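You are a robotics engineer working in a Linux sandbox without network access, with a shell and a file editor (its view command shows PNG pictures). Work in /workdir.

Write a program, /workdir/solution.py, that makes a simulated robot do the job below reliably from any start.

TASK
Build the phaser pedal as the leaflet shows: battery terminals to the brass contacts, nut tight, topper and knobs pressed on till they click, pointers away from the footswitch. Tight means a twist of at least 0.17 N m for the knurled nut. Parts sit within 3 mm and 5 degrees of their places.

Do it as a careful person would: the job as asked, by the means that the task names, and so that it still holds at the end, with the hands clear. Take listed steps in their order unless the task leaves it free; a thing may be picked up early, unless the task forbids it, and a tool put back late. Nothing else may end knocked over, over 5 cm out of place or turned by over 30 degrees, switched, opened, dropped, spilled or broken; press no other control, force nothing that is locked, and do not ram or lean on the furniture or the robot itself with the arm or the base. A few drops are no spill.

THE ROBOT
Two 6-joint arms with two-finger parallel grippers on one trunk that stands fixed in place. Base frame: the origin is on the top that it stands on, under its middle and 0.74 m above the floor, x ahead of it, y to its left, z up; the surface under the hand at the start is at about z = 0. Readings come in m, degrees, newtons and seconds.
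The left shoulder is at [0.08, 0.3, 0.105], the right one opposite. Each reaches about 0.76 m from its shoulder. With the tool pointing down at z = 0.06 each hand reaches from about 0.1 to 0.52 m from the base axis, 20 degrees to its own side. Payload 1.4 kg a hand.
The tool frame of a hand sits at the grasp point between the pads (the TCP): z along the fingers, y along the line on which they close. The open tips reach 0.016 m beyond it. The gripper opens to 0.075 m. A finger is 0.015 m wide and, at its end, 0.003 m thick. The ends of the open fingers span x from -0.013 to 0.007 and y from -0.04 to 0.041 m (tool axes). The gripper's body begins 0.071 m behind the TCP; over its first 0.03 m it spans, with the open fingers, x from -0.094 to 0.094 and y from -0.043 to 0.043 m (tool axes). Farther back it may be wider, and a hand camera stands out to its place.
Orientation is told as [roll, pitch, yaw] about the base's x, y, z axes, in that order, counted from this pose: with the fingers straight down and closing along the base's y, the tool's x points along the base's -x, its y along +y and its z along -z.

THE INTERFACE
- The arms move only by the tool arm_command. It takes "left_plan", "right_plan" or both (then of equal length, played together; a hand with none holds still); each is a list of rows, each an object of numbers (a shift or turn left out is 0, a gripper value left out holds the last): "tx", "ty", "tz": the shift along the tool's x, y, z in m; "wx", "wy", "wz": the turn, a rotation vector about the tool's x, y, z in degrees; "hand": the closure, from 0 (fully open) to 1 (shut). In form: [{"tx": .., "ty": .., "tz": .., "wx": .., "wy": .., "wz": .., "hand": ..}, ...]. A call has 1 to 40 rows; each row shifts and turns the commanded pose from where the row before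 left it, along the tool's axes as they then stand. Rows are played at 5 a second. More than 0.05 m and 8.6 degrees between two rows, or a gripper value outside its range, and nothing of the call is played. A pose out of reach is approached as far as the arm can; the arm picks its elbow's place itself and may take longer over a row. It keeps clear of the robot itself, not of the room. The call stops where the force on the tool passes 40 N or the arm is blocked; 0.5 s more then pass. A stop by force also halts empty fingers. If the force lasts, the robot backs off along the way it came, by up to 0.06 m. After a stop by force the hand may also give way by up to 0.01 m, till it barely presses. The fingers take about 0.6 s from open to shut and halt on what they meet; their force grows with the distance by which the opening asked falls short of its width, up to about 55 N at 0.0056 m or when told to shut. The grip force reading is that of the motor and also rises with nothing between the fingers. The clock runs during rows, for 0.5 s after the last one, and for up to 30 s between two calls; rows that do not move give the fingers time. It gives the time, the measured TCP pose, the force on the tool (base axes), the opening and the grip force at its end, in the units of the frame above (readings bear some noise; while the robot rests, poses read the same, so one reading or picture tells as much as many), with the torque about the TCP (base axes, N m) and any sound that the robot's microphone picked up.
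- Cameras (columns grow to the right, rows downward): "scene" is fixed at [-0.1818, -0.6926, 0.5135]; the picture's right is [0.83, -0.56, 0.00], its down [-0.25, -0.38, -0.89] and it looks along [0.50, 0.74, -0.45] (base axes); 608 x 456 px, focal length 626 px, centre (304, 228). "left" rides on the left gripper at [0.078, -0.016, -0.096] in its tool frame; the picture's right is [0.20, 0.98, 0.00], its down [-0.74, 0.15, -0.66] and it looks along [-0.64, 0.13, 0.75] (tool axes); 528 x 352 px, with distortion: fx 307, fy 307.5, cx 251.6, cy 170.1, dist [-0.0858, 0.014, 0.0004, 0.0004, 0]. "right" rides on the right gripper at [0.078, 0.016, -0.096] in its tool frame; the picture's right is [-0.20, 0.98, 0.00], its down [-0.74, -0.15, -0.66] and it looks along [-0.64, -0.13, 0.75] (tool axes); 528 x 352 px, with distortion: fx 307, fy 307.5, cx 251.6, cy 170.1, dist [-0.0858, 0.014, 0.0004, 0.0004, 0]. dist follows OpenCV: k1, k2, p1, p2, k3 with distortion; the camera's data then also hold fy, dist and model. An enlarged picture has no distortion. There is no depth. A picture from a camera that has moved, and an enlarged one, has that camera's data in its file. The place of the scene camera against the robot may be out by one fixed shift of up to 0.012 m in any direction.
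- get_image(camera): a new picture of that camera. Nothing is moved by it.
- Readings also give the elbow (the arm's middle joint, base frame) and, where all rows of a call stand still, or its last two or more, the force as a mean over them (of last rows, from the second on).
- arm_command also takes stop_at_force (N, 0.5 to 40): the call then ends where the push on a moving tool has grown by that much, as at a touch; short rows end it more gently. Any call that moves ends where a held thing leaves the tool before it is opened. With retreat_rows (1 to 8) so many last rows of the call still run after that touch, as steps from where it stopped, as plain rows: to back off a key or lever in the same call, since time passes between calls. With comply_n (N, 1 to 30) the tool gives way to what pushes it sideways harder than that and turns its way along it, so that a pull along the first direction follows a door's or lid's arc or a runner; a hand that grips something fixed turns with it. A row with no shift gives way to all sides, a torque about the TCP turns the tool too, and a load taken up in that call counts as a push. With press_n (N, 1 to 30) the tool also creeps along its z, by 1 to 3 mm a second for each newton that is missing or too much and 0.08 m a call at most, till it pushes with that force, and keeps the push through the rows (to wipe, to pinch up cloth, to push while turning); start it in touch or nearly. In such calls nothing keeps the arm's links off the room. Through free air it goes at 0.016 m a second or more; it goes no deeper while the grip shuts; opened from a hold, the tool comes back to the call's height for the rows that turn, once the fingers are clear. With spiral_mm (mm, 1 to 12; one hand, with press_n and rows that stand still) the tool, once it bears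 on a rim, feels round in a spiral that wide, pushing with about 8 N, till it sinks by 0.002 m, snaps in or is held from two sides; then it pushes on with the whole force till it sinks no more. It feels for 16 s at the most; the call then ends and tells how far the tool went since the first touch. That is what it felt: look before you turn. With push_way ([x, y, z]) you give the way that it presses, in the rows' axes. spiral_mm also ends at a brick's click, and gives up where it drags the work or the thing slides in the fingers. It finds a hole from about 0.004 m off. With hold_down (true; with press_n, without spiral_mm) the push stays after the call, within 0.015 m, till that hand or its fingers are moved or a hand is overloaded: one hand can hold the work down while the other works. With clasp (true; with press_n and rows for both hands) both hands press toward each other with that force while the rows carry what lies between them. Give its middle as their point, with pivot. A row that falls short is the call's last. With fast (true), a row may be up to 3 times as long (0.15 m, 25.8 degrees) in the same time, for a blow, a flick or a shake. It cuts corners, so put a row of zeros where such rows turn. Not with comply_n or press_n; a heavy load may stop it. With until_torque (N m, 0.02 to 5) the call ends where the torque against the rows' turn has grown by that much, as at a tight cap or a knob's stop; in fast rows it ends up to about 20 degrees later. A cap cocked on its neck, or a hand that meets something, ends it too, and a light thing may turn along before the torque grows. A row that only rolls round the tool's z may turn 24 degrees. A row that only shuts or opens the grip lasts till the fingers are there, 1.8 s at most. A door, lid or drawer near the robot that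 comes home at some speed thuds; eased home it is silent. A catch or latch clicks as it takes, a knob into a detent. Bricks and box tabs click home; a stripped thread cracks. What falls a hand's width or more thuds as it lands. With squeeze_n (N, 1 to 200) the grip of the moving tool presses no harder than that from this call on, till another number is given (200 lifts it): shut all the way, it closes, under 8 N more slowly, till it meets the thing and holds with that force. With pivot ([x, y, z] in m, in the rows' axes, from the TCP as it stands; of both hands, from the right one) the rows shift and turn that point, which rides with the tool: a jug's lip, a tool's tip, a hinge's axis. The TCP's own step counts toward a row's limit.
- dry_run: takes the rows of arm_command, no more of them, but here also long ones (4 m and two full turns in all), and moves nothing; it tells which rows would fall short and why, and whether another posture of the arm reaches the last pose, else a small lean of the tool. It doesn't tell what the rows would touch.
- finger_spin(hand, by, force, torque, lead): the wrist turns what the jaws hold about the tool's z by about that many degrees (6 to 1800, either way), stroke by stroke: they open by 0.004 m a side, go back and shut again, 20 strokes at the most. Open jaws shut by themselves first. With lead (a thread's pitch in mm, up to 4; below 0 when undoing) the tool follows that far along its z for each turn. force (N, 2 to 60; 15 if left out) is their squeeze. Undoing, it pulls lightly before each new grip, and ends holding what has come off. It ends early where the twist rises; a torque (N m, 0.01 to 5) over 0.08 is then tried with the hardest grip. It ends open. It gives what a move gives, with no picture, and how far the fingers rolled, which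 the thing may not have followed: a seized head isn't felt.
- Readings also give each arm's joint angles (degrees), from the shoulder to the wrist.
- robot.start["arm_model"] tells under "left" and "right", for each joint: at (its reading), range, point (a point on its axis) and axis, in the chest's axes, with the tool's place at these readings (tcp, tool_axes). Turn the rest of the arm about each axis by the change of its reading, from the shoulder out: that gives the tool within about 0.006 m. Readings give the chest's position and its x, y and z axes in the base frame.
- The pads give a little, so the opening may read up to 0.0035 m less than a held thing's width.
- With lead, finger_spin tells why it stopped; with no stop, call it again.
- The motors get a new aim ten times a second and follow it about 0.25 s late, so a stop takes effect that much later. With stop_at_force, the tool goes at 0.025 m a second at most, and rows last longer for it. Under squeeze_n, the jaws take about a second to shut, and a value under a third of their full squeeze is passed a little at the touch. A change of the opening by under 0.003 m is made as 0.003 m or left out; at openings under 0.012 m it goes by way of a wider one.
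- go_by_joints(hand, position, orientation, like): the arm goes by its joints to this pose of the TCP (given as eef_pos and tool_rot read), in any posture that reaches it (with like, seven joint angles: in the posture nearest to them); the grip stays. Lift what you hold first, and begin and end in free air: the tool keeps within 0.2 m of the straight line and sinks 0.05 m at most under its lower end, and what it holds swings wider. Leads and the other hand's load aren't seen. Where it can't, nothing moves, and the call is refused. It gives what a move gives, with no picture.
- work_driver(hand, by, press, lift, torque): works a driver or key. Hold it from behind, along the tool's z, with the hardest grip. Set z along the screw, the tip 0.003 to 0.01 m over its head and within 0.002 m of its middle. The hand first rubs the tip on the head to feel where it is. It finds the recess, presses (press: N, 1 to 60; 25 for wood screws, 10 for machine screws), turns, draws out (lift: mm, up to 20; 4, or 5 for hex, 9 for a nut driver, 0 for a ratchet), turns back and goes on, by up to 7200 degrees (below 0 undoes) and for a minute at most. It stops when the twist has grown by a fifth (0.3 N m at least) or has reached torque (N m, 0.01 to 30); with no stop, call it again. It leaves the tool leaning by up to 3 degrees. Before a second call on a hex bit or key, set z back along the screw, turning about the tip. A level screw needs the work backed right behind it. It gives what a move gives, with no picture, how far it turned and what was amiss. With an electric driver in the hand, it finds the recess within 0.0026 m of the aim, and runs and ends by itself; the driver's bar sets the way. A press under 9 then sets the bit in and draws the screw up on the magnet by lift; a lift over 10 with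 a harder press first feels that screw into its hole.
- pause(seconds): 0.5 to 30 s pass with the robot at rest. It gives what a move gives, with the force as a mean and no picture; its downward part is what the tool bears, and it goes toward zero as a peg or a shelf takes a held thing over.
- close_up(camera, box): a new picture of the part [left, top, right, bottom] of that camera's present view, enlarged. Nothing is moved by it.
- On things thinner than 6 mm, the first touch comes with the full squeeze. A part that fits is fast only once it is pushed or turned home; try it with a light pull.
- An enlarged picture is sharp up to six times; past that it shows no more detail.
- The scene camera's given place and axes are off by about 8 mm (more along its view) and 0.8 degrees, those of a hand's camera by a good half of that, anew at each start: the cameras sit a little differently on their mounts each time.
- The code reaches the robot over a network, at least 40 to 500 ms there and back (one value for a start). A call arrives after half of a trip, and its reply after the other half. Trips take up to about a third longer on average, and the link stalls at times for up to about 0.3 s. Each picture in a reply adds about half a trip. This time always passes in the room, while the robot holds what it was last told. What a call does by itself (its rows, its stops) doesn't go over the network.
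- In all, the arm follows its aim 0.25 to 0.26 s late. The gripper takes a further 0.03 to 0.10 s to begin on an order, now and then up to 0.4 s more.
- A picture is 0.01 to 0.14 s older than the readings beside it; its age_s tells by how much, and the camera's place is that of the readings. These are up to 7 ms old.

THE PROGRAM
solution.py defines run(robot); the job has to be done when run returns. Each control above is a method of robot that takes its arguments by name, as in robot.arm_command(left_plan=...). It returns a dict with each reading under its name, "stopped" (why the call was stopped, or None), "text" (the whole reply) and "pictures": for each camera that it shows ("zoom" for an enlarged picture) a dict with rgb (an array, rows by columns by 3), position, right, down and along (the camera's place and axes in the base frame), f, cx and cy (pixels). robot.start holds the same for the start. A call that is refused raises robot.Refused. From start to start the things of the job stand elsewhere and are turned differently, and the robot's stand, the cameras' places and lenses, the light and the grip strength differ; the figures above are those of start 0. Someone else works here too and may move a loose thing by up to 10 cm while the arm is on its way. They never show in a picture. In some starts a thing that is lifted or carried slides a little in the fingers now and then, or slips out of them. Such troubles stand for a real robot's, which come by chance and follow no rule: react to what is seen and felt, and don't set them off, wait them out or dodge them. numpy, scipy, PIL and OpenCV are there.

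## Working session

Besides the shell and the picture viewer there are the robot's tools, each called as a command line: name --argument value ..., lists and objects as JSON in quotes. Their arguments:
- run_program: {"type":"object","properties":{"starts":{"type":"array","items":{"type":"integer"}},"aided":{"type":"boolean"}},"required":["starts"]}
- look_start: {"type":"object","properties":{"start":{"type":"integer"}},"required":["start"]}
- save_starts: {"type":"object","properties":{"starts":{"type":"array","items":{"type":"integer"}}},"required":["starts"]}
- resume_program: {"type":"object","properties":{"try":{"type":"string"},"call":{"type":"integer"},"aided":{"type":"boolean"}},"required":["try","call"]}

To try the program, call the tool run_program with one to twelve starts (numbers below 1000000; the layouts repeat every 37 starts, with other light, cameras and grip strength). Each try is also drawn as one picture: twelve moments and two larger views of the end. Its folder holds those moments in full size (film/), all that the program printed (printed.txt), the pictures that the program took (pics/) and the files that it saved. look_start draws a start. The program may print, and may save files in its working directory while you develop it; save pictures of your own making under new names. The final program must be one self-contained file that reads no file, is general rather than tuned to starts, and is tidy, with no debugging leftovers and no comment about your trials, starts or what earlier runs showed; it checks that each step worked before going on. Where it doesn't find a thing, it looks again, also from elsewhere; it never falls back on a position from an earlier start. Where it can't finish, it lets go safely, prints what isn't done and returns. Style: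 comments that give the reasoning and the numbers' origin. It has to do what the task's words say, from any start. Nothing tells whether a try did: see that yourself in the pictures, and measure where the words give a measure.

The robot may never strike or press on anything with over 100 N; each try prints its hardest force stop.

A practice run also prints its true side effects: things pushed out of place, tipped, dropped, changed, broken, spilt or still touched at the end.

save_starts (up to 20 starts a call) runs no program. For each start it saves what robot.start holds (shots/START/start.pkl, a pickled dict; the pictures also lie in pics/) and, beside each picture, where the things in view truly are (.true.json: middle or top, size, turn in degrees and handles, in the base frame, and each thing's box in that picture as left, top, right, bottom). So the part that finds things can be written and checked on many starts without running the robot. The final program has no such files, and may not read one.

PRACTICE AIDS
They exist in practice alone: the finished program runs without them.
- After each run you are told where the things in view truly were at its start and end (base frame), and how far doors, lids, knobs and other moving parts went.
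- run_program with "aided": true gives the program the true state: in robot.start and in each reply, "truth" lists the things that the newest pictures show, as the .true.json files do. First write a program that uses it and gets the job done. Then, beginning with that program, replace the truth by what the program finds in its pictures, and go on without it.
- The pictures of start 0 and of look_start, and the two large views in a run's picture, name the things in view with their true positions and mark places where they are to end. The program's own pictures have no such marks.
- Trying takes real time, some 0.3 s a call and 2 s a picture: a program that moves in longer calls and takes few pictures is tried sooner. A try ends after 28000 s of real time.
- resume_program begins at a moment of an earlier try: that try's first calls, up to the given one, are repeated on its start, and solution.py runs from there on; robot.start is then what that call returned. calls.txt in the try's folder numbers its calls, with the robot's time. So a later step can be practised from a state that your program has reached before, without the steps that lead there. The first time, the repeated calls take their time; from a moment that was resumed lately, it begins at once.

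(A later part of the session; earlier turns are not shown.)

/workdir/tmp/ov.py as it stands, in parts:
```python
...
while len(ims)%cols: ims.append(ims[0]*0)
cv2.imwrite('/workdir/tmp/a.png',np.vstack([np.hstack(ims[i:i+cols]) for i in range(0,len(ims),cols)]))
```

run_program --starts '[20,21,22,23,24,25,26,27,28,29,30,31]'

```text
start 20: the program ran to its end; ended at 523 s after 466 calls; force stops 0; side effects: none; picture: runs/042_start20/film.png
truly, at the start (base frame, m): pedal base middle [0.249, -0.037, 0.034], turned -86.0 degrees; pedal jack middle [0.23, 0.281, 0.016], turned -90.0 degrees; pedal jack middle [0.285, 0.281, 0.016], turned -90.0 degrees; block battery middle [0.348, 0.24, 0.015], turned -90.0 degrees; phaser circuit board middle [0.25, 0.21, 0.032], turned -90.0 degrees; pedal shell middle [0.299, -0.153, 0.027], turned -95.0 degrees; footswitch topper middle [0.26, -0.252, 0.013], turned -5.0 degrees; pointer knob middle [0.294, -0.21, 0.015], turned -95.0 degrees; pointer knob middle [0.32, -0.257, 0.015], turned -95.0 degrees; pointer knob middle [0.354, -0.216, 0.015], turned -95.0 degrees; teal band t-shirt middle [0.513, -0.271, 0.032], its own corners (two of the hem, then the upper outer ends) [[0.434, -0.275, 0.001], [0.506, -0.267, 0.001], [0.562, -0.369, 0.001], [0.458, -0.194, 0.001]], the middle of its top edge [0.597, -0.293, 0.005], 21% lying open; pedal electronics board middle [0.29, 0.24, 0.008], turned -90.0 degrees; pedal leaflet middle [0.587, 0.309, 0.133], turned -93.0 degrees; pedal hardware board middle [0.296, -0.193, 0.005], turned -95.0 degrees
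truly, at the end (base frame, m): pedal base middle [0.249, -0.037, 0.034], turned -87.0 degrees; pedal jack middle [0.278, -0.054, 0.017], turned -87.0 degrees; pedal jack middle [0.275, -0.018, 0.017], turned 93.0 degrees; block battery middle [0.23, -0.039, 0.016], turned -86.0 degrees; pedal shell middle [0.248, -0.037, 0.028], turned -87.0 degrees; knurled nut middle [0.2, -0.04, 0.053], turned -22.0 degrees; footswitch topper middle [0.2, -0.04, 0.066], turned 3.0 degrees; pointer knob middle [0.293, -0.021, 0.059], turned -86.0 degrees; pointer knob middle [0.295, -0.049, 0.059], turned -85.0 degrees; pointer knob middle [0.267, -0.036, 0.059], turned -86.0 degrees; pedal electronics board middle [0.29, 0.24, 0.008], turned -90.0 degrees; pedal hardware board middle [0.296, -0.193, 0.005], turned -95.0 degrees; teal band t-shirt middle [0.513, -0.271, 0.032], its own corners (two of the hem, then the upper outer ends) [[0.434, -0.275, 0.001], [0.506, -0.267, 0.001], [0.562, -0.369, 0.001], [0.458, -0.194, 0.001]], the middle of its top edge [0.597, -0.293, 0.005], 21% lying open; pedal leaflet middle [0.587, 0.309, 0.133], turned -93.0 degrees
The pedal is built.

start 21: the program ran to its end; ended at 727 s after 572 calls; force stops 0; side effects: none; picture: runs/042_start21/film.png
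truly, at the start (base frame, m): pedal base middle [0.252, -0.027, 0.034], turned -87.0 degrees; pedal jack middle [0.251, 0.285, 0.016], turned -92.0 degrees; pedal jack middle [0.306, 0.283, 0.016], turned -92.0 degrees; block battery middle [0.367, 0.24, 0.015], turned -92.0 degrees; phaser circuit board middle [0.268, 0.214, 0.032], turned -92.0 degrees; pedal shell middle [0.29, -0.145, 0.027], turned -90.0 degrees; knurled nut middle [0.23, -0.203, 0.011], turned 0.0 degrees; footswitch topper middle [0.26, -0.247, 0.013], turned 0.0 degrees; pointer knob middle [0.29, -0.203, 0.015], turned -90.0 degrees; pointer knob middle [0.32, -0.247, 0.015], turned -90.0 degrees; pointer knob middle [0.35, -0.203, 0.015], turned -90.0 degrees; teal band t-shirt middle [0.513, -0.271, 0.032], its own corners (two of the hem, then the upper outer ends) [[0.434, -0.275, 0.001], [0.506, -0.267, 0.001], [0.562, -0.369, 0.001], [0.458, -0.194, 0.001]], the middle of its top edge [0.597, -0.293, 0.005], 21% lying open; pedal electronics board middle [0.309, 0.242, 0.008], turned -92.0 degrees; pedal leaflet middle [0.586, 0.305, 0.133], turned -89.0 degrees; pedal hardware board middle [0.29, -0.185, 0.005], turned -90.0 degrees
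truly, at the end (base frame, m): pedal base middle [0.251, -0.029, 0.034], turned -89.0 degrees; pedal jack middle [0.28, -0.046, 0.017], turned -89.0 degrees; pedal jack middle [0.279, -0.01, 0.017], turned 91.0 degrees; block battery middle [0.232, -0.029, 0.016], turned -88.0 degrees; pedal shell middle [0.251, -0.028, 0.028], turned -88.0 degrees; knurled nut middle [0.202, -0.03, 0.053], turned -38.0 degrees; footswitch topper middle [0.202, -0.03, 0.066], turned 1.0 degrees; pointer knob middle [0.297, -0.013, 0.059], turned -88.0 degrees; pointer knob middle [0.298, -0.041, 0.059], turned -88.0 degrees; pointer knob middle [0.27, -0.028, 0.059], turned -88.0 degrees; pedal electronics board middle [0.309, 0.242, 0.008], turned -92.0 degrees; pedal hardware board middle [0.29, -0.185, 0.005], turned -90.0 degrees; teal band t-shirt middle [0.513, -0.271, 0.032], its own corners (two of the hem, then the upper outer ends) [[0.434, -0.275, 0.001], [0.506, -0.267, 0.001], [0.562, -0.369, 0.001], [0.458, -0.194, 0.001]], the middle of its top edge [0.597, -0.293, 0.005], 21% lying open; pedal leaflet middle [0.586, 0.305, 0.133], turned -89.0 degrees
Trying again: the battery is not in its seat.
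The pedal is built.

start 22: the program ran to its end; ended at 556 s after 537 calls; force stops 0; side effects: none; picture: runs/042_start22/film.png
truly, at the start (base frame, m): pedal base middle [0.258, -0.066, 0.034], turned -82.0 degrees; pedal jack middle [0.244, 0.208, 0.016], turned -82.0 degrees; pedal jack middle [0.299, 0.216, 0.016], turned -82.0 degrees; block battery middle [0.367, 0.184, 0.015], turned -82.0 degrees; phaser circuit board middle [0.274, 0.141, 0.032], turned -82.0 degrees; pedal shell middle [0.295, -0.199, 0.027], turned -94.0 degrees; knurled nut middle [0.231, -0.253, 0.011], turned -4.0 degrees; footswitch topper middle [0.258, -0.299, 0.013], turned -4.0 degrees; pointer knob middle [0.291, -0.257, 0.015], turned -94.0 degrees; pointer knob middle [0.318, -0.303, 0.015], turned -94.0 degrees; pointer knob middle [0.351, -0.261, 0.015], turned -94.0 degrees; teal band t-shirt middle [0.513, -0.321, 0.032], its own corners (two of the hem, then the upper outer ends) [[0.434, -0.325, 0.001], [0.506, -0.317, 0.001], [0.562, -0.419, 0.001], [0.458, -0.244, 0.001]], the middle of its top edge [0.597, -0.343, 0.005], 21% lying open; pedal hardware board middle [0.292, -0.239, 0.005], turned -94.0 degrees; pedal leaflet middle [0.573, 0.259, 0.133], turned -91.0 degrees; pedal electronics board middle [0.309, 0.176, 0.008], turned -82.0 degrees; kitchen scale tare button middle [0.194, 0.645, 0.159], slid to -0.0 (shut 0.0, open 0.002)
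truly, at the end (base frame, m): pedal base middle [0.258, -0.066, 0.034], turned -81.0 degrees; pedal jack middle [0.288, -0.08, 0.017], turned -81.0 degrees; pedal jack middle [0.282, -0.044, 0.017], turned 99.0 degrees; block battery middle [0.239, -0.069, 0.016], turned -81.0 degrees; pedal shell middle [0.257, -0.066, 0.028], turned -81.0 degrees; knurled nut middle [0.209, -0.074, 0.053], turned -27.0 degrees; footswitch topper middle [0.209, -0.074, 0.066], turned 9.0 degrees; pointer knob middle [0.3, -0.046, 0.059], turned -81.0 degrees; pointer knob middle [0.305, -0.073, 0.059], turned -81.0 degrees; pointer knob middle [0.276, -0.064, 0.059], turned -81.0 degrees; pedal hardware board middle [0.292, -0.239, 0.005], turned -94.0 degrees; pedal electronics board middle [0.309, 0.176, 0.008], turned -82.0 degrees; teal band t-shirt middle [0.513, -0.321, 0.032], its own corners (two of the hem, then the upper outer ends) [[0.434, -0.325, 0.001], [0.506, -0.317, 0.001], [0.562, -0.419, 0.001], [0.458, -0.244, 0.001]], the middle of its top edge [0.597, -0.343, 0.005], 21% lying open; pedal leaflet middle [0.573, 0.259, 0.133], turned -91.0 degrees; kitchen scale tare button middle [0.194, 0.645, 0.159], slid to -0.0 (shut 0.0, open 0.002)
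truly, parts that move: kitchen scale tare button slides from 0 (shut) to 2 (open) mm: -0 at the start, -0 to -0 on the way, -0 at the end
The pedal is built.

start 23: the program ran to its end; ended at 554 s after 522 calls; force stops 0; side effects: none; picture: runs/042_start23/film.png
truly, at the start (base frame, m): pedal base middle [0.262, -0.029, 0.034], turned -88.0 degrees; pedal jack middle [0.226, 0.27, 0.016], turned -93.0 degrees; pedal jack middle [0.281, 0.267, 0.016], turned -93.0 degrees; block battery middle [0.341, 0.223, 0.015], turned -93.0 degrees; phaser circuit board middle [0.242, 0.198, 0.032], turned -93.0 degrees; pedal shell middle [0.288, -0.145, 0.027], turned -91.0 degrees; knurled nut middle [0.227, -0.201, 0.011], turned -1.0 degrees; footswitch topper middle [0.256, -0.246, 0.013], turned -1.0 degrees; pointer knob middle [0.316, -0.247, 0.015], turned -91.0 degrees; teal band t-shirt middle [0.513, -0.271, 0.032], its own corners (two of the hem, then the upper outer ends) [[0.434, -0.275, 0.001], [0.506, -0.267, 0.001], [0.562, -0.369, 0.001], [0.458, -0.194, 0.001]], the middle of its top edge [0.597, -0.293, 0.005], 21% lying open; pedal leaflet middle [0.565, 0.308, 0.133], turned -86.0 degrees; pedal electronics board middle [0.284, 0.226, 0.008], turned -93.0 degrees; pedal hardware board middle [0.287, -0.185, 0.005], turned -91.0 degrees
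truly, at the end (base frame, m): pedal base middle [0.262, -0.029, 0.034], turned -88.0 degrees; pedal jack middle [0.29, -0.047, 0.017], turned -89.0 degrees; pedal jack middle [0.289, -0.01, 0.017], turned 91.0 degrees; block battery middle [0.243, -0.032, 0.016], turned -88.0 degrees; pedal shell middle [0.262, -0.03, 0.028], turned -89.0 degrees; knurled nut middle [0.213, -0.03, 0.053], turned -26.0 degrees; footswitch topper middle [0.213, -0.03, 0.066], turned 1.0 degrees; pointer knob middle [0.307, -0.014, 0.059], turned -87.0 degrees; pointer knob middle [0.308, -0.042, 0.059], turned -88.0 degrees; pointer knob middle [0.28, -0.029, 0.059], turned -88.0 degrees; pedal electronics board middle [0.284, 0.226, 0.008], turned -93.0 degrees; pedal hardware board middle [0.287, -0.184, 0.005], turned -91.0 degrees; teal band t-shirt middle [0.513, -0.271, 0.032], its own corners (two of the hem, then the upper outer ends) [[0.434, -0.275, 0.001], [0.506, -0.267, 0.001], [0.562, -0.369, 0.001], [0.458, -0.194, 0.001]], the middle of its top edge [0.597, -0.293, 0.005], 21% lying open; pedal leaflet middle [0.565, 0.308, 0.133], turned -86.0 degrees
Trying again: the red knob is no longer where it was.
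The pedal is built.

start 24: the program ran to its end; ended at 500 s after 528 calls; force stops 0; side effects: none; picture: runs/042_start24/film.png
truly, at the start (base frame, m): pedal base middle [0.234, -0.043, 0.034], turned -87.0 degrees; pedal jack middle [0.176, 0.236, 0.016], turned -94.0 degrees; pedal jack middle [0.23, 0.232, 0.016], turned -94.0 degrees; block battery middle [0.29, 0.187, 0.015], turned -94.0 degrees; phaser circuit board middle [0.19, 0.164, 0.032], turned -94.0 degrees; pedal shell middle [0.24, -0.195, 0.027], turned -90.0 degrees; knurled nut middle [0.18, -0.253, 0.011], turned 0.0 degrees; footswitch topper middle [0.21, -0.297, 0.013], turned 0.0 degrees; pointer knob middle [0.24, -0.253, 0.015], turned -90.0 degrees; pointer knob middle [0.27, -0.297, 0.015], turned -90.0 degrees; pointer knob middle [0.3, -0.253, 0.015], turned -90.0 degrees; teal band t-shirt middle [0.463, -0.321, 0.032], its own corners (two of the hem, then the upper outer ends) [[0.384, -0.325, 0.001], [0.456, -0.317, 0.001], [0.512, -0.419, 0.001], [0.408, -0.244, 0.001]], the middle of its top edge [0.547, -0.343, 0.005], 21% lying open; pedal leaflet middle [0.535, 0.26, 0.133], turned -90.0 degrees; pedal hardware board middle [0.24, -0.235, 0.005], turned -90.0 degrees; pedal electronics board middle [0.232, 0.191, 0.008], turned -94.0 degrees; kitchen scale middle [0.23, 0.7, 0.149], turned -90.0 degrees
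truly, at the end (base frame, m): pedal base middle [0.233, -0.043, 0.034], turned -87.0 degrees; pedal jack middle [0.261, -0.059, 0.017], turned -87.0 degrees; pedal jack middle [0.26, -0.023, 0.017], turned 93.0 degrees; pedal shell middle [0.233, -0.042, 0.028], turned -87.0 degrees; knurled nut middle [0.184, -0.045, 0.053], turned -23.0 degrees; footswitch topper middle [0.184, -0.045, 0.066], turned 4.0 degrees; pointer knob middle [0.278, -0.026, 0.059], turned -87.0 degrees; pointer knob middle [0.279, -0.054, 0.059], turned -87.0 degrees; pointer knob middle [0.251, -0.041, 0.059], turned -87.0 degrees; pedal electronics board middle [0.232, 0.191, 0.008], turned -94.0 degrees; pedal hardware board middle [0.24, -0.235, 0.005], turned -90.0 degrees; teal band t-shirt middle [0.463, -0.321, 0.032], its own corners (two of the hem, then the upper outer ends) [[0.384, -0.325, 0.001], [0.456, -0.317, 0.001], [0.512, -0.419, 0.001], [0.408, -0.244, 0.001]], the middle of its top edge [0.547, -0.343, 0.005], 21% lying open; pedal leaflet middle [0.535, 0.26, 0.133], turned -90.0 degrees
Trying again: the shell slipped out of the fingers.
The pedal is built.

start 25: the program ran to its end; ended at 539 s after 512 calls; force stops 0; side effects: none; picture: runs/042_start25/film.png
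truly, at the start (base frame, m): pedal base middle [0.233, -0.065, 0.034], turned -75.0 degrees; pedal jack middle [0.24, 0.223, 0.016], turned -89.0 degrees; pedal jack middle [0.295, 0.224, 0.016], turned -89.0 degrees; block battery middle [0.359, 0.184, 0.015], turned -89.0 degrees; phaser circuit board middle [0.261, 0.153, 0.032], turned -89.0 degrees; pedal shell middle [0.298, -0.194, 0.027], turned -92.0 degrees; knurled nut middle [0.235, -0.249, 0.011], turned -2.0 degrees; footswitch topper middle [0.263, -0.294, 0.013], turned -2.0 degrees; pointer knob middle [0.295, -0.252, 0.015], turned -92.0 degrees; pointer knob middle [0.323, -0.297, 0.015], turned -92.0 degrees; pointer knob middle [0.355, -0.254, 0.015], turned -92.0 degrees; teal band t-shirt middle [0.513, -0.321, 0.032], its own corners (two of the hem, then the upper outer ends) [[0.434, -0.325, 0.001], [0.506, -0.317, 0.001], [0.562, -0.419, 0.001], [0.458, -0.244, 0.001]], the middle of its top edge [0.597, -0.343, 0.005], 21% lying open; pedal hardware board middle [0.296, -0.234, 0.005], turned -92.0 degrees; pedal leaflet middle [0.576, 0.246, 0.133], turned -92.0 degrees; pedal electronics board middle [0.301, 0.183, 0.008], turned -89.0 degrees; toaster browning dial middle [0.422, 0.7, 0.178], turned to 100.0 degrees (shut 0.0, open 250.0)
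truly, at the end (base frame, m): pedal base middle [0.233, -0.066, 0.034], turned -74.0 degrees; pedal jack middle [0.265, -0.076, 0.017], turned -75.0 degrees; pedal jack middle [0.255, -0.041, 0.017], turned 106.0 degrees; block battery middle [0.215, -0.072, 0.016], turned -74.0 degrees; pedal shell middle [0.233, -0.066, 0.028], turned -74.0 degrees; knurled nut middle [0.186, -0.079, 0.053], turned -9.0 degrees; footswitch topper middle [0.186, -0.079, 0.066], turned 16.0 degrees; pointer knob middle [0.273, -0.04, 0.059], turned -73.0 degrees; pointer knob middle [0.281, -0.067, 0.059], turned -74.0 degrees; pointer knob middle [0.251, -0.061, 0.059], turned -73.0 degrees; pedal electronics board middle [0.301, 0.183, 0.008], turned -89.0 degrees; pedal hardware board middle [0.296, -0.233, 0.005], turned -93.0 degrees; teal band t-shirt middle [0.513, -0.321, 0.032], its own corners (two of the hem, then the upper outer ends) [[0.434, -0.325, 0.001], [0.506, -0.317, 0.001], [0.562, -0.419, 0.001], [0.458, -0.244, 0.001]], the middle of its top edge [0.597, -0.343, 0.005], 21% lying open; pedal leaflet middle [0.576, 0.246, 0.133], turned -92.0 degrees
truly, parts that move: toaster browning dial turns from 0 (shut) to 250 (open) degrees: 100 at the start, 100 to 100 on the way, 100 at the end
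The pedal is built.

start 26: the program ran to its end; ended at 480 s after 511 calls; force stops 0; side effects: none; picture: runs/042_start26/film.png
truly, at the start (base frame, m): pedal base middle [0.229, -0.019, 0.034], turned -96.0 degrees; pedal jack middle [0.236, 0.282, 0.016], turned -98.0 degrees; pedal jack middle [0.291, 0.274, 0.016], turned -98.0 degrees; block battery middle [0.348, 0.226, 0.015], turned -98.0 degrees; phaser circuit board middle [0.247, 0.209, 0.032], turned -98.0 degrees; pedal shell middle [0.299, -0.159, 0.027], turned -92.0 degrees; knurled nut middle [0.237, -0.215, 0.011], turned -2.0 degrees; footswitch topper middle [0.265, -0.26, 0.013], turned -2.0 degrees; pointer knob middle [0.297, -0.217, 0.015], turned -92.0 degrees; pointer knob middle [0.325, -0.262, 0.015], turned -92.0 degrees; pointer knob middle [0.357, -0.22, 0.015], turned -92.0 degrees; teal band t-shirt middle [0.513, -0.271, 0.032], its own corners (two of the hem, then the upper outer ends) [[0.434, -0.275, 0.001], [0.506, -0.267, 0.001], [0.562, -0.369, 0.001], [0.458, -0.194, 0.001]], the middle of its top edge [0.597, -0.293, 0.005], 21% lying open; pedal electronics board middle [0.29, 0.233, 0.008], turned -98.0 degrees; pedal leaflet middle [0.569, 0.298, 0.133], turned -89.0 degrees; pedal hardware board middle [0.298, -0.199, 0.005], turned -92.0 degrees
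truly, at the end (base frame, m): pedal base middle [0.229, -0.019, 0.034], turned -96.0 degrees; pedal jack middle [0.255, -0.04, 0.017], turned -96.0 degrees; block battery middle [0.21, -0.017, 0.016], turned -97.0 degrees; phaser circuit board middle [0.26, -0.022, 0.044], turned -96.0 degrees; pedal shell middle [0.302, -0.181, 0.027], turned -96.0 degrees; knurled nut middle [0.237, -0.215, 0.011], turned -2.0 degrees; footswitch topper middle [0.265, -0.26, 0.013], turned -2.0 degrees; pointer knob middle [0.297, -0.217, 0.015], turned -92.0 degrees; pointer knob middle [0.325, -0.262, 0.015], turned -92.0 degrees; pointer knob middle [0.357, -0.224, 0.015], turned -92.0 degrees; pedal electronics board middle [0.29, 0.233, 0.008], turned -98.0 degrees; pedal hardware board middle [0.298, -0.199, 0.005], turned -92.0 degrees; teal band t-shirt middle [0.513, -0.271, 0.032], its own corners (two of the hem, then the upper outer ends) [[0.434, -0.275, 0.001], [0.506, -0.267, 0.001], [0.562, -0.369, 0.001], [0.458, -0.194, 0.001]], the middle of its top edge [0.597, -0.293, 0.005], 21% lying open; pedal leaflet middle [0.569, 0.298, 0.133], turned -89.0 degrees; cress seedling middle [-0.1, -0.57, 0.173], turned 80.0 degrees
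Trying again: the shell slipped out of the fingers.
Trying again: no hand can take the shell as it lies.
Trying again: no hand can take the shell as it lies.
Trying again: no hand can take the shell as it lies.
Trying again: no hand can take the shell as it lies.
Trying again: no hand can take the shell as it lies.
Trying again: no hand can take the shell as it lies.
Trying again: no hand can take the shell as it lies.
Trying again: no hand can take the shell as it lies.
Trying again: no hand can take the shell as it lies.
Trying again: no hand can take the shell as it lies.
Trying again: no hand can take the shell as it lies.
Trying again: no hand can take the shell as it lies.
Trying again: no hand can take the shell as it lies.
Trying again: no hand can take the shell as it lies.
Trying again: no hand can take the shell as it lies.
Trying again: no hand can take the shell as it lies.
Trying again: no hand can take the shell as it lies.
Trying again: no hand can take the shell as it lies.
Trying again: no hand can take the shell as it lies.
Not done: shell, nut, topper, black knob, red knob, cream knob.

start 27: the program ran to its end; ended at 491 s after 512 calls; force stops 0; side effects: none; picture: runs/042_start27/film.png
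truly, at the start (base frame, m): pedal base middle [0.273, -0.066, 0.034], turned -111.0 degrees; pedal jack middle [0.228, 0.234, 0.016], turned -94.0 degrees; pedal jack middle [0.283, 0.23, 0.016], turned -94.0 degrees; block battery middle [0.343, 0.185, 0.015], turned -94.0 degrees; phaser circuit board middle [0.243, 0.162, 0.032], turned -94.0 degrees; pedal shell middle [0.304, -0.209, 0.027], turned -95.0 degrees; knurled nut middle [0.239, -0.262, 0.011], turned -5.0 degrees; footswitch topper middle [0.265, -0.308, 0.013], turned -5.0 degrees; pointer knob middle [0.299, -0.267, 0.015], turned -95.0 degrees; pointer knob middle [0.325, -0.313, 0.015], turned -95.0 degrees; pointer knob middle [0.358, -0.272, 0.015], turned -95.0 degrees; teal band t-shirt middle [0.513, -0.321, 0.032], its own corners (two of the hem, then the upper outer ends) [[0.434, -0.325, 0.001], [0.506, -0.317, 0.001], [0.562, -0.419, 0.001], [0.458, -0.244, 0.001]], the middle of its top edge [0.597, -0.343, 0.005], 21% lying open; pedal hardware board middle [0.3, -0.249, 0.005], turned -95.0 degrees; pedal leaflet middle [0.575, 0.251, 0.133], turned -89.0 degrees; pedal electronics board middle [0.285, 0.189, 0.008], turned -94.0 degrees; toaster browning dial middle [0.422, 0.7, 0.178], turned to 100.0 degrees (shut 0.0, open 250.0)
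truly, at the end (base frame, m): pedal base middle [0.272, -0.066, 0.034], turned -111.0 degrees; pedal jack middle [0.292, -0.093, 0.017], turned -111.0 degrees; pedal jack middle [0.305, -0.06, 0.017], turned 69.0 degrees; pedal shell middle [0.272, -0.067, 0.028], turned -111.0 degrees; knurled nut middle [0.227, -0.049, 0.053], turned -43.0 degrees; footswitch topper middle [0.227, -0.049, 0.066], turned -21.0 degrees; pointer knob middle [0.319, -0.07, 0.059], turned -110.0 degrees; pointer knob middle [0.31, -0.096, 0.059], turned -110.0 degrees; pointer knob middle [0.289, -0.073, 0.059], turned -109.0 degrees; pedal electronics board middle [0.285, 0.189, 0.008], turned -94.0 degrees; pedal hardware board middle [0.3, -0.249, 0.005], turned -95.0 degrees; teal band t-shirt middle [0.513, -0.321, 0.032], its own corners (two of the hem, then the upper outer ends) [[0.434, -0.325, 0.001], [0.506, -0.317, 0.001], [0.562, -0.419, 0.001], [0.458, -0.244, 0.001]], the middle of its top edge [0.597, -0.343, 0.005], 21% lying open; pedal leaflet middle [0.575, 0.251, 0.133], turned -89.0 degrees
truly, parts that move: toaster browning dial turns from 0 (shut) to 250 (open) degrees: 100 at the start, 100 to 100 on the way, 100 at the end
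The pedal is built.

start 28: the program ran to its end; ended at 443 s after 470 calls; force stops 0; side effects: none; picture: runs/042_start28/film.png
truly, at the start (base frame, m): pedal base middle [0.194, -0.048, 0.034], turned -71.0 degrees; pedal jack middle [0.18, 0.232, 0.016], turned -85.0 degrees; pedal jack middle [0.234, 0.236, 0.016], turned -85.0 degrees; block battery middle [0.301, 0.201, 0.015], turned -85.0 degrees; phaser circuit board middle [0.205, 0.163, 0.032], turned -85.0 degrees; pedal shell middle [0.245, -0.184, 0.027], turned -91.0 degrees; footswitch topper middle [0.214, -0.285, 0.013], turned -1.0 degrees; pointer knob middle [0.244, -0.242, 0.015], turned -91.0 degrees; pointer knob middle [0.274, -0.286, 0.015], turned -91.0 degrees; pointer knob middle [0.304, -0.242, 0.015], turned -91.0 degrees; teal band t-shirt middle [0.463, -0.321, 0.032], its own corners (two of the hem, then the upper outer ends) [[0.384, -0.325, 0.001], [0.456, -0.317, 0.001], [0.512, -0.419, 0.001], [0.408, -0.244, 0.001]], the middle of its top edge [0.547, -0.343, 0.005], 21% lying open; pedal leaflet middle [0.509, 0.251, 0.133], turned -85.0 degrees; pedal hardware board middle [0.245, -0.224, 0.005], turned -91.0 degrees; pedal electronics board middle [0.243, 0.196, 0.008], turned -85.0 degrees; kitchen scale tare button middle [0.144, 0.645, 0.159], slid to -0.0 (shut 0.0, open 0.002); kitchen scale middle [0.23, 0.7, 0.149], turned -90.0 degrees
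truly, at the end (base frame, m): pedal base middle [0.193, -0.048, 0.034], turned -71.0 degrees; pedal jack middle [0.226, -0.056, 0.017], turned -71.0 degrees; pedal jack middle [0.213, -0.022, 0.017], turned 109.0 degrees; pedal shell middle [0.193, -0.048, 0.028], turned -71.0 degrees; knurled nut middle [0.147, -0.065, 0.053], turned -10.0 degrees; footswitch topper middle [0.147, -0.065, 0.066], turned 19.0 degrees; pointer knob middle [0.232, -0.02, 0.059], turned -70.0 degrees; pointer knob middle [0.241, -0.046, 0.059], turned -70.0 degrees; pointer knob middle [0.211, -0.042, 0.059], turned -70.0 degrees; pedal electronics board middle [0.243, 0.196, 0.008], turned -85.0 degrees; pedal hardware board middle [0.245, -0.224, 0.005], turned -91.0 degrees; teal band t-shirt middle [0.463, -0.321, 0.032], its own corners (two of the hem, then the upper outer ends) [[0.384, -0.325, 0.001], [0.456, -0.317, 0.001], [0.512, -0.419, 0.001], [0.408, -0.244, 0.001]], the middle of its top edge [0.547, -0.343, 0.005], 21% lying open; pedal leaflet middle [0.509, 0.251, 0.133], turned -85.0 degrees; kitchen scale tare button middle [0.144, 0.645, 0.159], slid to -0.0 (shut 0.0, open 0.002)
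truly, parts that move: kitchen scale tare button slides from 0 (shut) to 2 (open) mm: -0 at the start, -0 to -0 on the way, -0 at the end
The pedal is built.

start 29: the program ran to its end; ended at 528 s after 488 calls; force stops 0; side effects: none; picture: runs/042_start29/film.png
truly, at the start (base frame, m): pedal base middle [0.228, -0.045, 0.034], turned -87.0 degrees; pedal jack middle [0.235, 0.237, 0.016], turned -96.0 degrees; pedal jack middle [0.289, 0.231, 0.016], turned -96.0 degrees; block battery middle [0.348, 0.184, 0.015], turned -96.0 degrees; phaser circuit board middle [0.247, 0.164, 0.032], turned -96.0 degrees; pedal shell middle [0.293, -0.199, 0.027], turned -89.0 degrees; footswitch topper middle [0.265, -0.301, 0.013], turned 1.0 degrees; pointer knob middle [0.325, -0.3, 0.015], turned -89.0 degrees; pointer knob middle [0.354, -0.255, 0.015], turned -89.0 degrees; teal band t-shirt middle [0.513, -0.321, 0.032], its own corners (two of the hem, then the upper outer ends) [[0.434, -0.325, 0.001], [0.506, -0.317, 0.001], [0.562, -0.419, 0.001], [0.458, -0.244, 0.001]], the middle of its top edge [0.597, -0.343, 0.005], 21% lying open; pedal leaflet middle [0.557, 0.254, 0.133], turned -85.0 degrees; pedal hardware board middle [0.294, -0.238, 0.005], turned -89.0 degrees; pedal electronics board middle [0.29, 0.19, 0.008], turned -96.0 degrees
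truly, at the end (base frame, m): pedal base middle [0.228, -0.045, 0.034], turned -86.0 degrees; pedal jack middle [0.257, -0.061, 0.017], turned -86.0 degrees; pedal jack middle [0.255, -0.025, 0.017], turned 94.0 degrees; block battery middle [0.209, -0.046, 0.016], turned -87.0 degrees; pedal shell middle [0.228, -0.045, 0.028], turned -87.0 degrees; knurled nut middle [0.179, -0.048, 0.053], turned -19.0 degrees; footswitch topper middle [0.179, -0.048, 0.066], turned 4.0 degrees; pointer knob middle [0.273, -0.029, 0.059], turned -85.0 degrees; pointer knob middle [0.275, -0.056, 0.059], turned -86.0 degrees; pointer knob middle [0.247, -0.044, 0.059], turned -86.0 degrees; pedal electronics board middle [0.29, 0.19, 0.008], turned -96.0 degrees; pedal hardware board middle [0.294, -0.238, 0.005], turned -89.0 degrees; teal band t-shirt middle [0.513, -0.321, 0.032], its own corners (two of the hem, then the upper outer ends) [[0.434, -0.325, 0.001], [0.506, -0.317, 0.001], [0.562, -0.419, 0.001], [0.458, -0.244, 0.001]], the middle of its top edge [0.597, -0.343, 0.005], 21% lying open; pedal leaflet middle [0.557, 0.254, 0.133], turned -85.0 degrees
truly, parts that move: heated propagator warmth selector turns from 0 (shut) to 150 (open) degrees: 0 at the start, 0 to 0 on the way, 0 at the end
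The pedal is built.

start 30: the program ran to its end; ended at 462 s after 470 calls; force stops 0; side effects: none; picture: runs/042_start30/film.png
truly, at the start (base frame, m): pedal base middle [0.278, -0.026, 0.034], turned -76.0 degrees; pedal jack middle [0.239, 0.272, 0.016], turned -92.0 degrees; pedal jack middle [0.294, 0.271, 0.016], turned -92.0 degrees; block battery middle [0.356, 0.228, 0.015], turned -92.0 degrees; phaser circuit board middle [0.257, 0.201, 0.032], turned -92.0 degrees; pedal shell middle [0.29, -0.145, 0.027], turned -90.0 degrees; knurled nut middle [0.23, -0.203, 0.011], turned 0.0 degrees; footswitch topper middle [0.26, -0.247, 0.013], turned 0.0 degrees; pointer knob middle [0.32, -0.247, 0.015], turned -90.0 degrees; pointer knob middle [0.35, -0.203, 0.015], turned -90.0 degrees; teal band t-shirt middle [0.513, -0.271, 0.032], its own corners (two of the hem, then the upper outer ends) [[0.434, -0.275, 0.001], [0.506, -0.267, 0.001], [0.562, -0.369, 0.001], [0.458, -0.194, 0.001]], the middle of its top edge [0.597, -0.293, 0.005], 21% lying open; pedal electronics board middle [0.298, 0.23, 0.008], turned -92.0 degrees; pedal leaflet middle [0.581, 0.308, 0.133], turned -92.0 degrees; pedal hardware board middle [0.29, -0.185, 0.005], turned -90.0 degrees
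truly, at the end (base frame, m): pedal base middle [0.278, -0.027, 0.034], turned -76.0 degrees; pedal jack middle [0.309, -0.038, 0.017], turned -76.0 degrees; pedal jack middle [0.3, -0.002, 0.017], turned 104.0 degrees; block battery middle [0.259, -0.032, 0.016], turned -76.0 degrees; pedal shell middle [0.277, -0.027, 0.028], turned -76.0 degrees; knurled nut middle [0.23, -0.038, 0.053], turned -25.0 degrees; footswitch topper middle [0.23, -0.038, 0.066], turned 14.0 degrees; pointer knob middle [0.318, -0.002, 0.059], turned -75.0 degrees; pointer knob middle [0.325, -0.029, 0.059], turned -75.0 degrees; pointer knob middle [0.296, -0.022, 0.059], turned -75.0 degrees; pedal electronics board middle [0.298, 0.23, 0.008], turned -92.0 degrees; pedal hardware board middle [0.29, -0.185, 0.005], turned -90.0 degrees; teal band t-shirt middle [0.513, -0.271, 0.032], its own corners (two of the hem, then the upper outer ends) [[0.434, -0.275, 0.001], [0.506, -0.267, 0.001], [0.562, -0.369, 0.001], [0.458, -0.194, 0.001]], the middle of its top edge [0.597, -0.293, 0.005], 21% lying open; pedal leaflet middle [0.581, 0.308, 0.133], turned -92.0 degrees
The pedal is built.

start 31: the program ran to its end; ended at 483 s after 497 calls; force stops 0; side effects: none; picture: runs/042_start31/film.png
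truly, at the start (base frame, m): pedal base middle [0.29, -0.026, 0.034], turned -88.0 degrees; pedal jack middle [0.242, 0.286, 0.016], turned -97.0 degrees; pedal jack middle [0.297, 0.279, 0.016], turned -97.0 degrees; block battery middle [0.355, 0.232, 0.015], turned -97.0 degrees; phaser circuit board middle [0.254, 0.213, 0.032], turned -97.0 degrees; pedal shell middle [0.295, -0.145, 0.027], turned -92.0 degrees; knurled nut middle [0.233, -0.202, 0.011], turned -2.0 degrees; footswitch topper middle [0.262, -0.246, 0.013], turned -2.0 degrees; pointer knob middle [0.293, -0.203, 0.015], turned -92.0 degrees; pointer knob middle [0.322, -0.248, 0.015], turned -92.0 degrees; pointer knob middle [0.353, -0.205, 0.015], turned -92.0 degrees; teal band t-shirt middle [0.513, -0.271, 0.032], its own corners (two of the hem, then the upper outer ends) [[0.434, -0.275, 0.001], [0.506, -0.267, 0.001], [0.562, -0.369, 0.001], [0.458, -0.194, 0.001]], the middle of its top edge [0.597, -0.293, 0.005], 21% lying open; pedal electronics board middle [0.297, 0.238, 0.008], turned -97.0 degrees; pedal leaflet middle [0.578, 0.306, 0.133], turned -94.0 degrees; pedal hardware board middle [0.293, -0.185, 0.005], turned -92.0 degrees
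truly, at the end (base frame, m): pedal base middle [0.29, -0.026, 0.034], turned -88.0 degrees; pedal jack middle [0.318, -0.043, 0.017], turned -88.0 degrees; pedal jack middle [0.317, -0.006, 0.017], turned 93.0 degrees; block battery middle [0.271, -0.028, 0.016], turned -88.0 degrees; pedal shell middle [0.29, -0.026, 0.028], turned -88.0 degrees; knurled nut middle [0.241, -0.028, 0.053], turned -24.0 degrees; footswitch topper middle [0.241, -0.028, 0.066], turned 2.0 degrees; pointer knob middle [0.335, -0.01, 0.059], turned -86.0 degrees; pointer knob middle [0.337, -0.038, 0.059], turned -87.0 degrees; pointer knob middle [0.309, -0.025, 0.059], turned -87.0 degrees; pedal electronics board middle [0.297, 0.238, 0.008], turned -97.0 degrees; pedal hardware board middle [0.293, -0.185, 0.005], turned -92.0 degrees; teal band t-shirt middle [0.513, -0.271, 0.032], its own corners (two of the hem, then the upper outer ends) [[0.434, -0.275, 0.001], [0.506, -0.267, 0.001], [0.562, -0.369, 0.001], [0.458, -0.194, 0.001]], the middle of its top edge [0.597, -0.293, 0.005], 21% lying open; pedal leaflet middle [0.578, 0.306, 0.133], turned -94.0 degrees
The pedal is built.
```

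View /workdir/runs/042_start26/film.png

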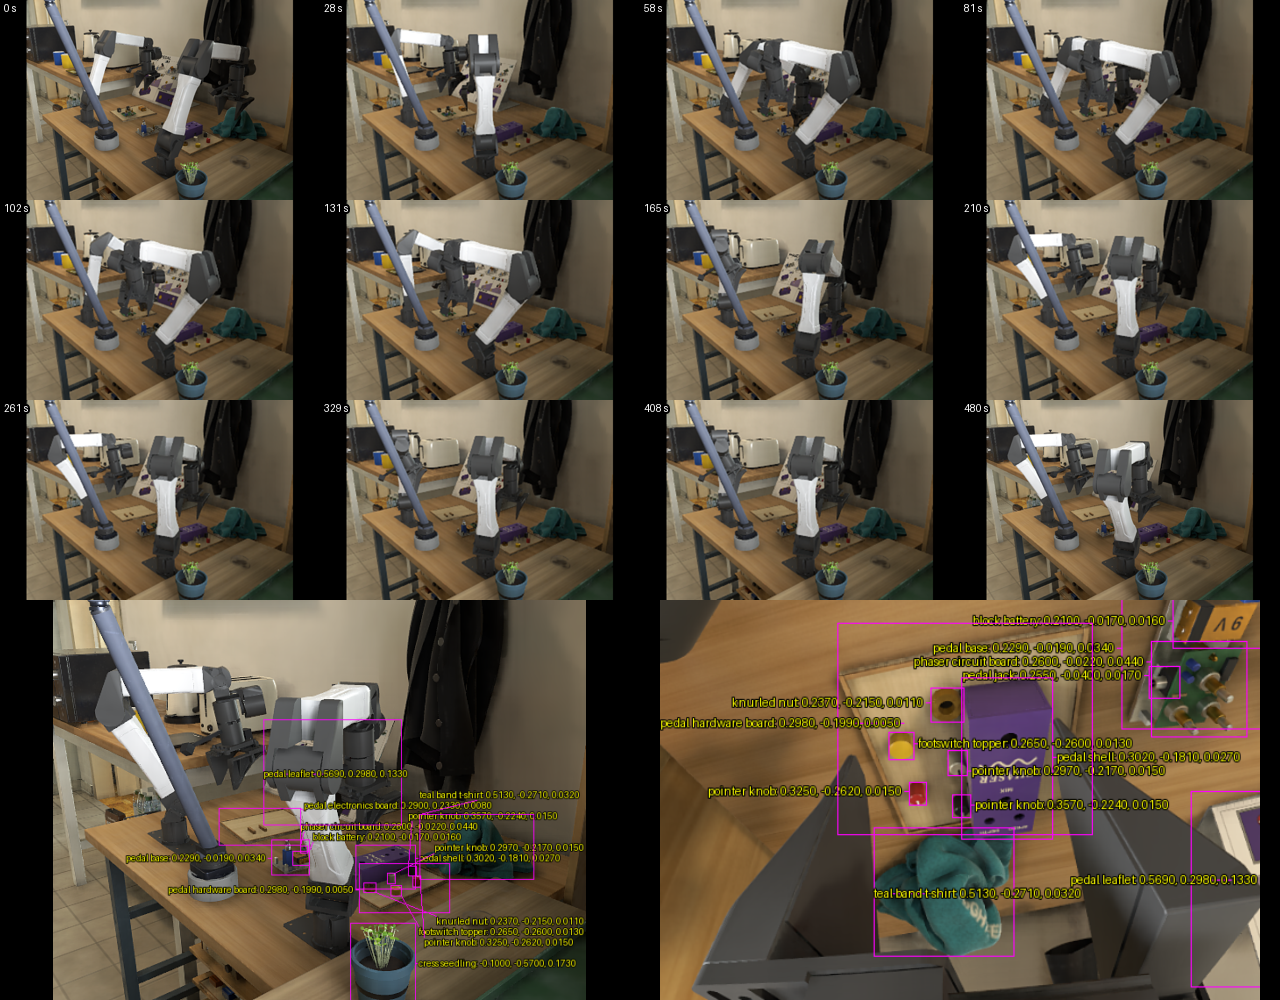

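```bash
cd /workdir && ls runs/042_start26/ runs/042_start26/film; ls runs/042_start26/pics | wc -l; ls runs/042_start26/pics | sed -n 170,200p | tr '\n' ' '; sed -n 160,190p runs/042_start26/calls.txt | cut -c1-160
```

```text
runs/042_start26/:
calls.txt
film
film.png
pics
printed.txt
solution.py

runs/042_start26/film:
00_0s.png
01_28s.png
02_58s.png
03_81s.png
04_102s.png
05_131s.png
06_165s.png
07_210s.png
08_261s.png
09_329s.png
10_408s.png
11_480s.png
276
171_zoom.png 173_zoom.json 173_zoom.png 174_zoom.json 174_zoom.png 176_zoom.json 176_zoom.png 177_zoom.json 177_zoom.png 181_zoom.json 181_zoom.png 182_zoom.json 182_zoom.png 186_zoom.json 186_zoom.png 187_zoom.json 187_zoom.png 194_zoom.json 194_zoom.png 195_zoom.json 195_zoom.png 197_zoom.json 197_zoom.png 199_zoom.json 199_zoom.png 202_zoom.json 202_zoom.png 204_zoom.json 204_zoom.png 206_zoom.json 206_zoom.png 160 147.0 s close_up
161 148.4 s arm_command
162 149.4 s arm_command
163 150.8 s arm_command
164 150.8 s close_up
165 151.1 s close_up
166 151.4 s dry_run
167 155.8 s arm_command
168 155.8 s dry_run
169 155.9 s dry_run
170 159.7 s arm_command
171 159.8 s close_up
172 160.0 s close_up
173 161.7 s arm_command
174 161.8 s close_up
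175 163.5 s arm_command
176 163.6 s close_up
177 164.9 s arm_command
178 164.9 s close_up
179 166.2 s arm_command
180 166.3 s close_up
181 168.0 s arm_command
182 168.1 s close_up
183 168.3 s dry_run
184 170.7 s arm_command
185 170.8 s dry_run
186 172.9 s arm_command
187 173.0 s dry_run
188 175.4 s arm_command
189 175.5 s dry_run
190 175.6 s dry_run
```

```bash
cd /workdir && for d in runs/0[23][0-9]_* runs/04[12]_*; do if [ -f $d/solution.py ] && ! grep -q "DROP" $d/solution.py; then n=$(grep -c "slipped" $d/printed.txt); [ "$n" != 0 ] && echo "$d: $(grep slipped $d/printed.txt | cut -c1-70 | tr '\n' '|') $(tail -2 $d/printed.txt | head -1 | cut -c1-50)"; fi; done; echo; for d in runs/0[23][0-9]_* runs/04[12]_*; do if [ -f $d/solution.py ] && ! grep -q "DROP" $d/solution.py && grep -q "pedal is built\|Not done" $d/printed.txt; then echo $d; fi; done | wc -l; cat tmp/expd.py
```

```text
runs/030_start43: 102 144.7 TROUBLE the battery slipped out of the fingers| 128 172.2 TROUBLE the battery is not where it shou
runs/030_start44: 175 206.1 TROUBLE the shell slipped out of the fingers| 215 253.9 done shell [ 0.42  0.48  0.07  0.08 -0.0
runs/030_start52: 106 121.5 TROUBLE the battery slipped out of the fingers| 248 274.7 done shell [-0.11  0.66  0.25  0.02  0.0
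runs/033_start40: Trying again: the shell slipped out of the fingers.| The pedal is built.
runs/033_start43: Trying again: the battery slipped out of the fingers.| Not done: battery, circuit board, shell, nut, topp
runs/033_start44: Trying again: the battery slipped out of the fingers.| The pedal is built.
runs/033_start46: Trying again: the circuit board slipped out of the fingers.| The pedal is built.
runs/033_start47: Trying again: the circuit board slipped out of the fingers.| Not done: circuit board, shell, nut, topper, black
runs/033_start51: Trying again: the shell slipped out of the fingers.| The pedal is built.
runs/033_start53: Trying again: the shell slipped out of the fingers.| The pedal is built.
runs/038_start157: Trying again: the battery slipped out of the fingers.| The pedal is built.
runs/038_start165: Trying again: the battery slipped out of the fingers.| The pedal is built.
runs/042_start24: Trying again: the shell slipped out of the fingers.| Trying again: the shell slipped out of the fingers
runs/042_start26: Trying again: the shell slipped out of the fingers.| Trying again: no hand can take the shell as it lie

60
def main(robot):
    job = Job(robot)
    seed = int(abs(robot.start['left_eef_pos'][2]) * 1e6) + int(abs(robot.start['right_eef_pos'][2]) * 1e4)
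    rng = np.random.default_rng(seed)
    group = int(rng.integers(3) == 2)
    if group == 0:
        drops, last = {'battery': 3, 'circuit board': 3}, 4
    else:
        drops, last = {n: 1 for n in ('first jack', 'shell', 'nut', 'topper', rng.choice(['red knob', 'cream knob', 'black knob']))}, 10
    shove = rng.choice(['circuit board', 'shell', 'nut', 'topper', 'red knob'])
    plain, story = Job.insert, []

    def insert(self, thing):
        nonlocal shove
        arm = thing.arm
        if drops.get(thing.name, 0) <= 0:
            if thing.name == shove:
                shove = None
                story.append('SHOVE')
                a = rng.uniform(0, 6.28)
                self.base.local = nudge(self.base.local, [35 * np.cos(a), 35 * np.sin(a), 0, 0, 0, 0])
            return plain(self, thing)
        drops[thing.name] -= 1
        homes = np.mean([p.home[:2, 3] for p in self.parts if p.arm is arm and p.home is not None], axis=0)
        for _ in range(50):
            place = (thing.home[:2, 3] + homes) / 2 + rng.normal(0, 8, 2)
            tool = hand_pose((*place, 110), rng.uniform(-100, 60), rng.uniform(-35, 35), rng.uniform(-30, 30))
            if group:
                tool = nudge(arm.pose(), np.r_[0, 0, rng.uniform(45, 70), rng.normal(0, 5 if thing.kind is SHELL else 18, 2), 0])
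            if arm.reaches(tool) and self.room_for(thing, tool, 60, 0) and arm.clears(tool):
                break
        if group:
            arm.go(lifted(arm.pose(), 35), tool)
        else:
            self.travel(arm, tool)
        arm.load = None
        thing.lose(fallen=True)
        arm.stay(3, opening=WIDEST)
        arm.stay(3)
        raise Trouble(f'DROP {thing.name}')
    Job.insert = insert
    plain_shift = Job.shift

    def shift(self, thing):
        story.append(f'shift{tilt_of(thing.pose()):.0f}')
        plain_shift(self, thing)
    Job.shift = shift
    try:
        job.survey()
        for part in job.parts[:last]:
            same = []
            for _ in range(24):
                try:
                    for arm in job.arms:
                        if arm.load is not None and job.base.found:
                            job.give_up(arm)
                    if not part.done:
                        job.fit(part)
                except Trouble as trouble:
                    trace(f"  TROUBLE {trouble}")
                    text = str(trouble).replace('the ', '').replace('circuit ', '')
                    story.append(text[:34])
                    checkpoint(job, 'trouble')
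                    same.append(text[:20])
                    if same.count(text[:20]) > 5:
                        return
            if not part.done:
                return
        story.append('ALL DONE')
    except Missing as m:
        story.append(str(m))
        checkpoint(job, 'missing')
    finally:
        print(group, '; '.join(story))


GROUP = None
```

```bash
cd /workdir && cat > tmp/mz.py <<'E'
"""mz.py RUN n,n,.. [cols]: plain montage of zoom pictures by call number"""
import sys,cv2,numpy as np
d='/workdir/runs/'+sys.argv[1]+'/pics/';cols=int(sys.argv[3]) if len(sys.argv)>3 else 3;ims=[]
for k in sys.argv[2].split(','):
    im=cv2.imread(d+'%03d_zoom.png'%int(k));im=cv2.resize(im,(480,320));im=np.clip(255*(im/255.)**0.7,0,255).astype('u1')[::-1,::-1].copy()
    cv2.putText(im,k,(5,18),0,0.55,(0,255,255),1);ims.append(im)
while len(ims)%cols: ims.append(ims[0]*0)
cv2.imwrite('/workdir/tmp/a.png',np.vstack([np.hstack(ims[i:i+cols]) for i in range(0,len(ims),cols)]))
E
ls runs/042_start26/pics | grep png | sed -n 85,104p | tr '\n' ' '; python3 tmp/mz.py 042_start26 177,181,182,186,187,194
```

```text
171_zoom.png 173_zoom.png 174_zoom.png 176_zoom.png 177_zoom.png 181_zoom.png 182_zoom.png 186_zoom.png 187_zoom.png 194_zoom.png 195_zoom.png 197_zoom.png 199_zoom.png 202_zoom.png 204_zoom.png 206_zoom.png 219_zoom.png 220_zoom.png 237_zoom.png 238_zoom.png 
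```

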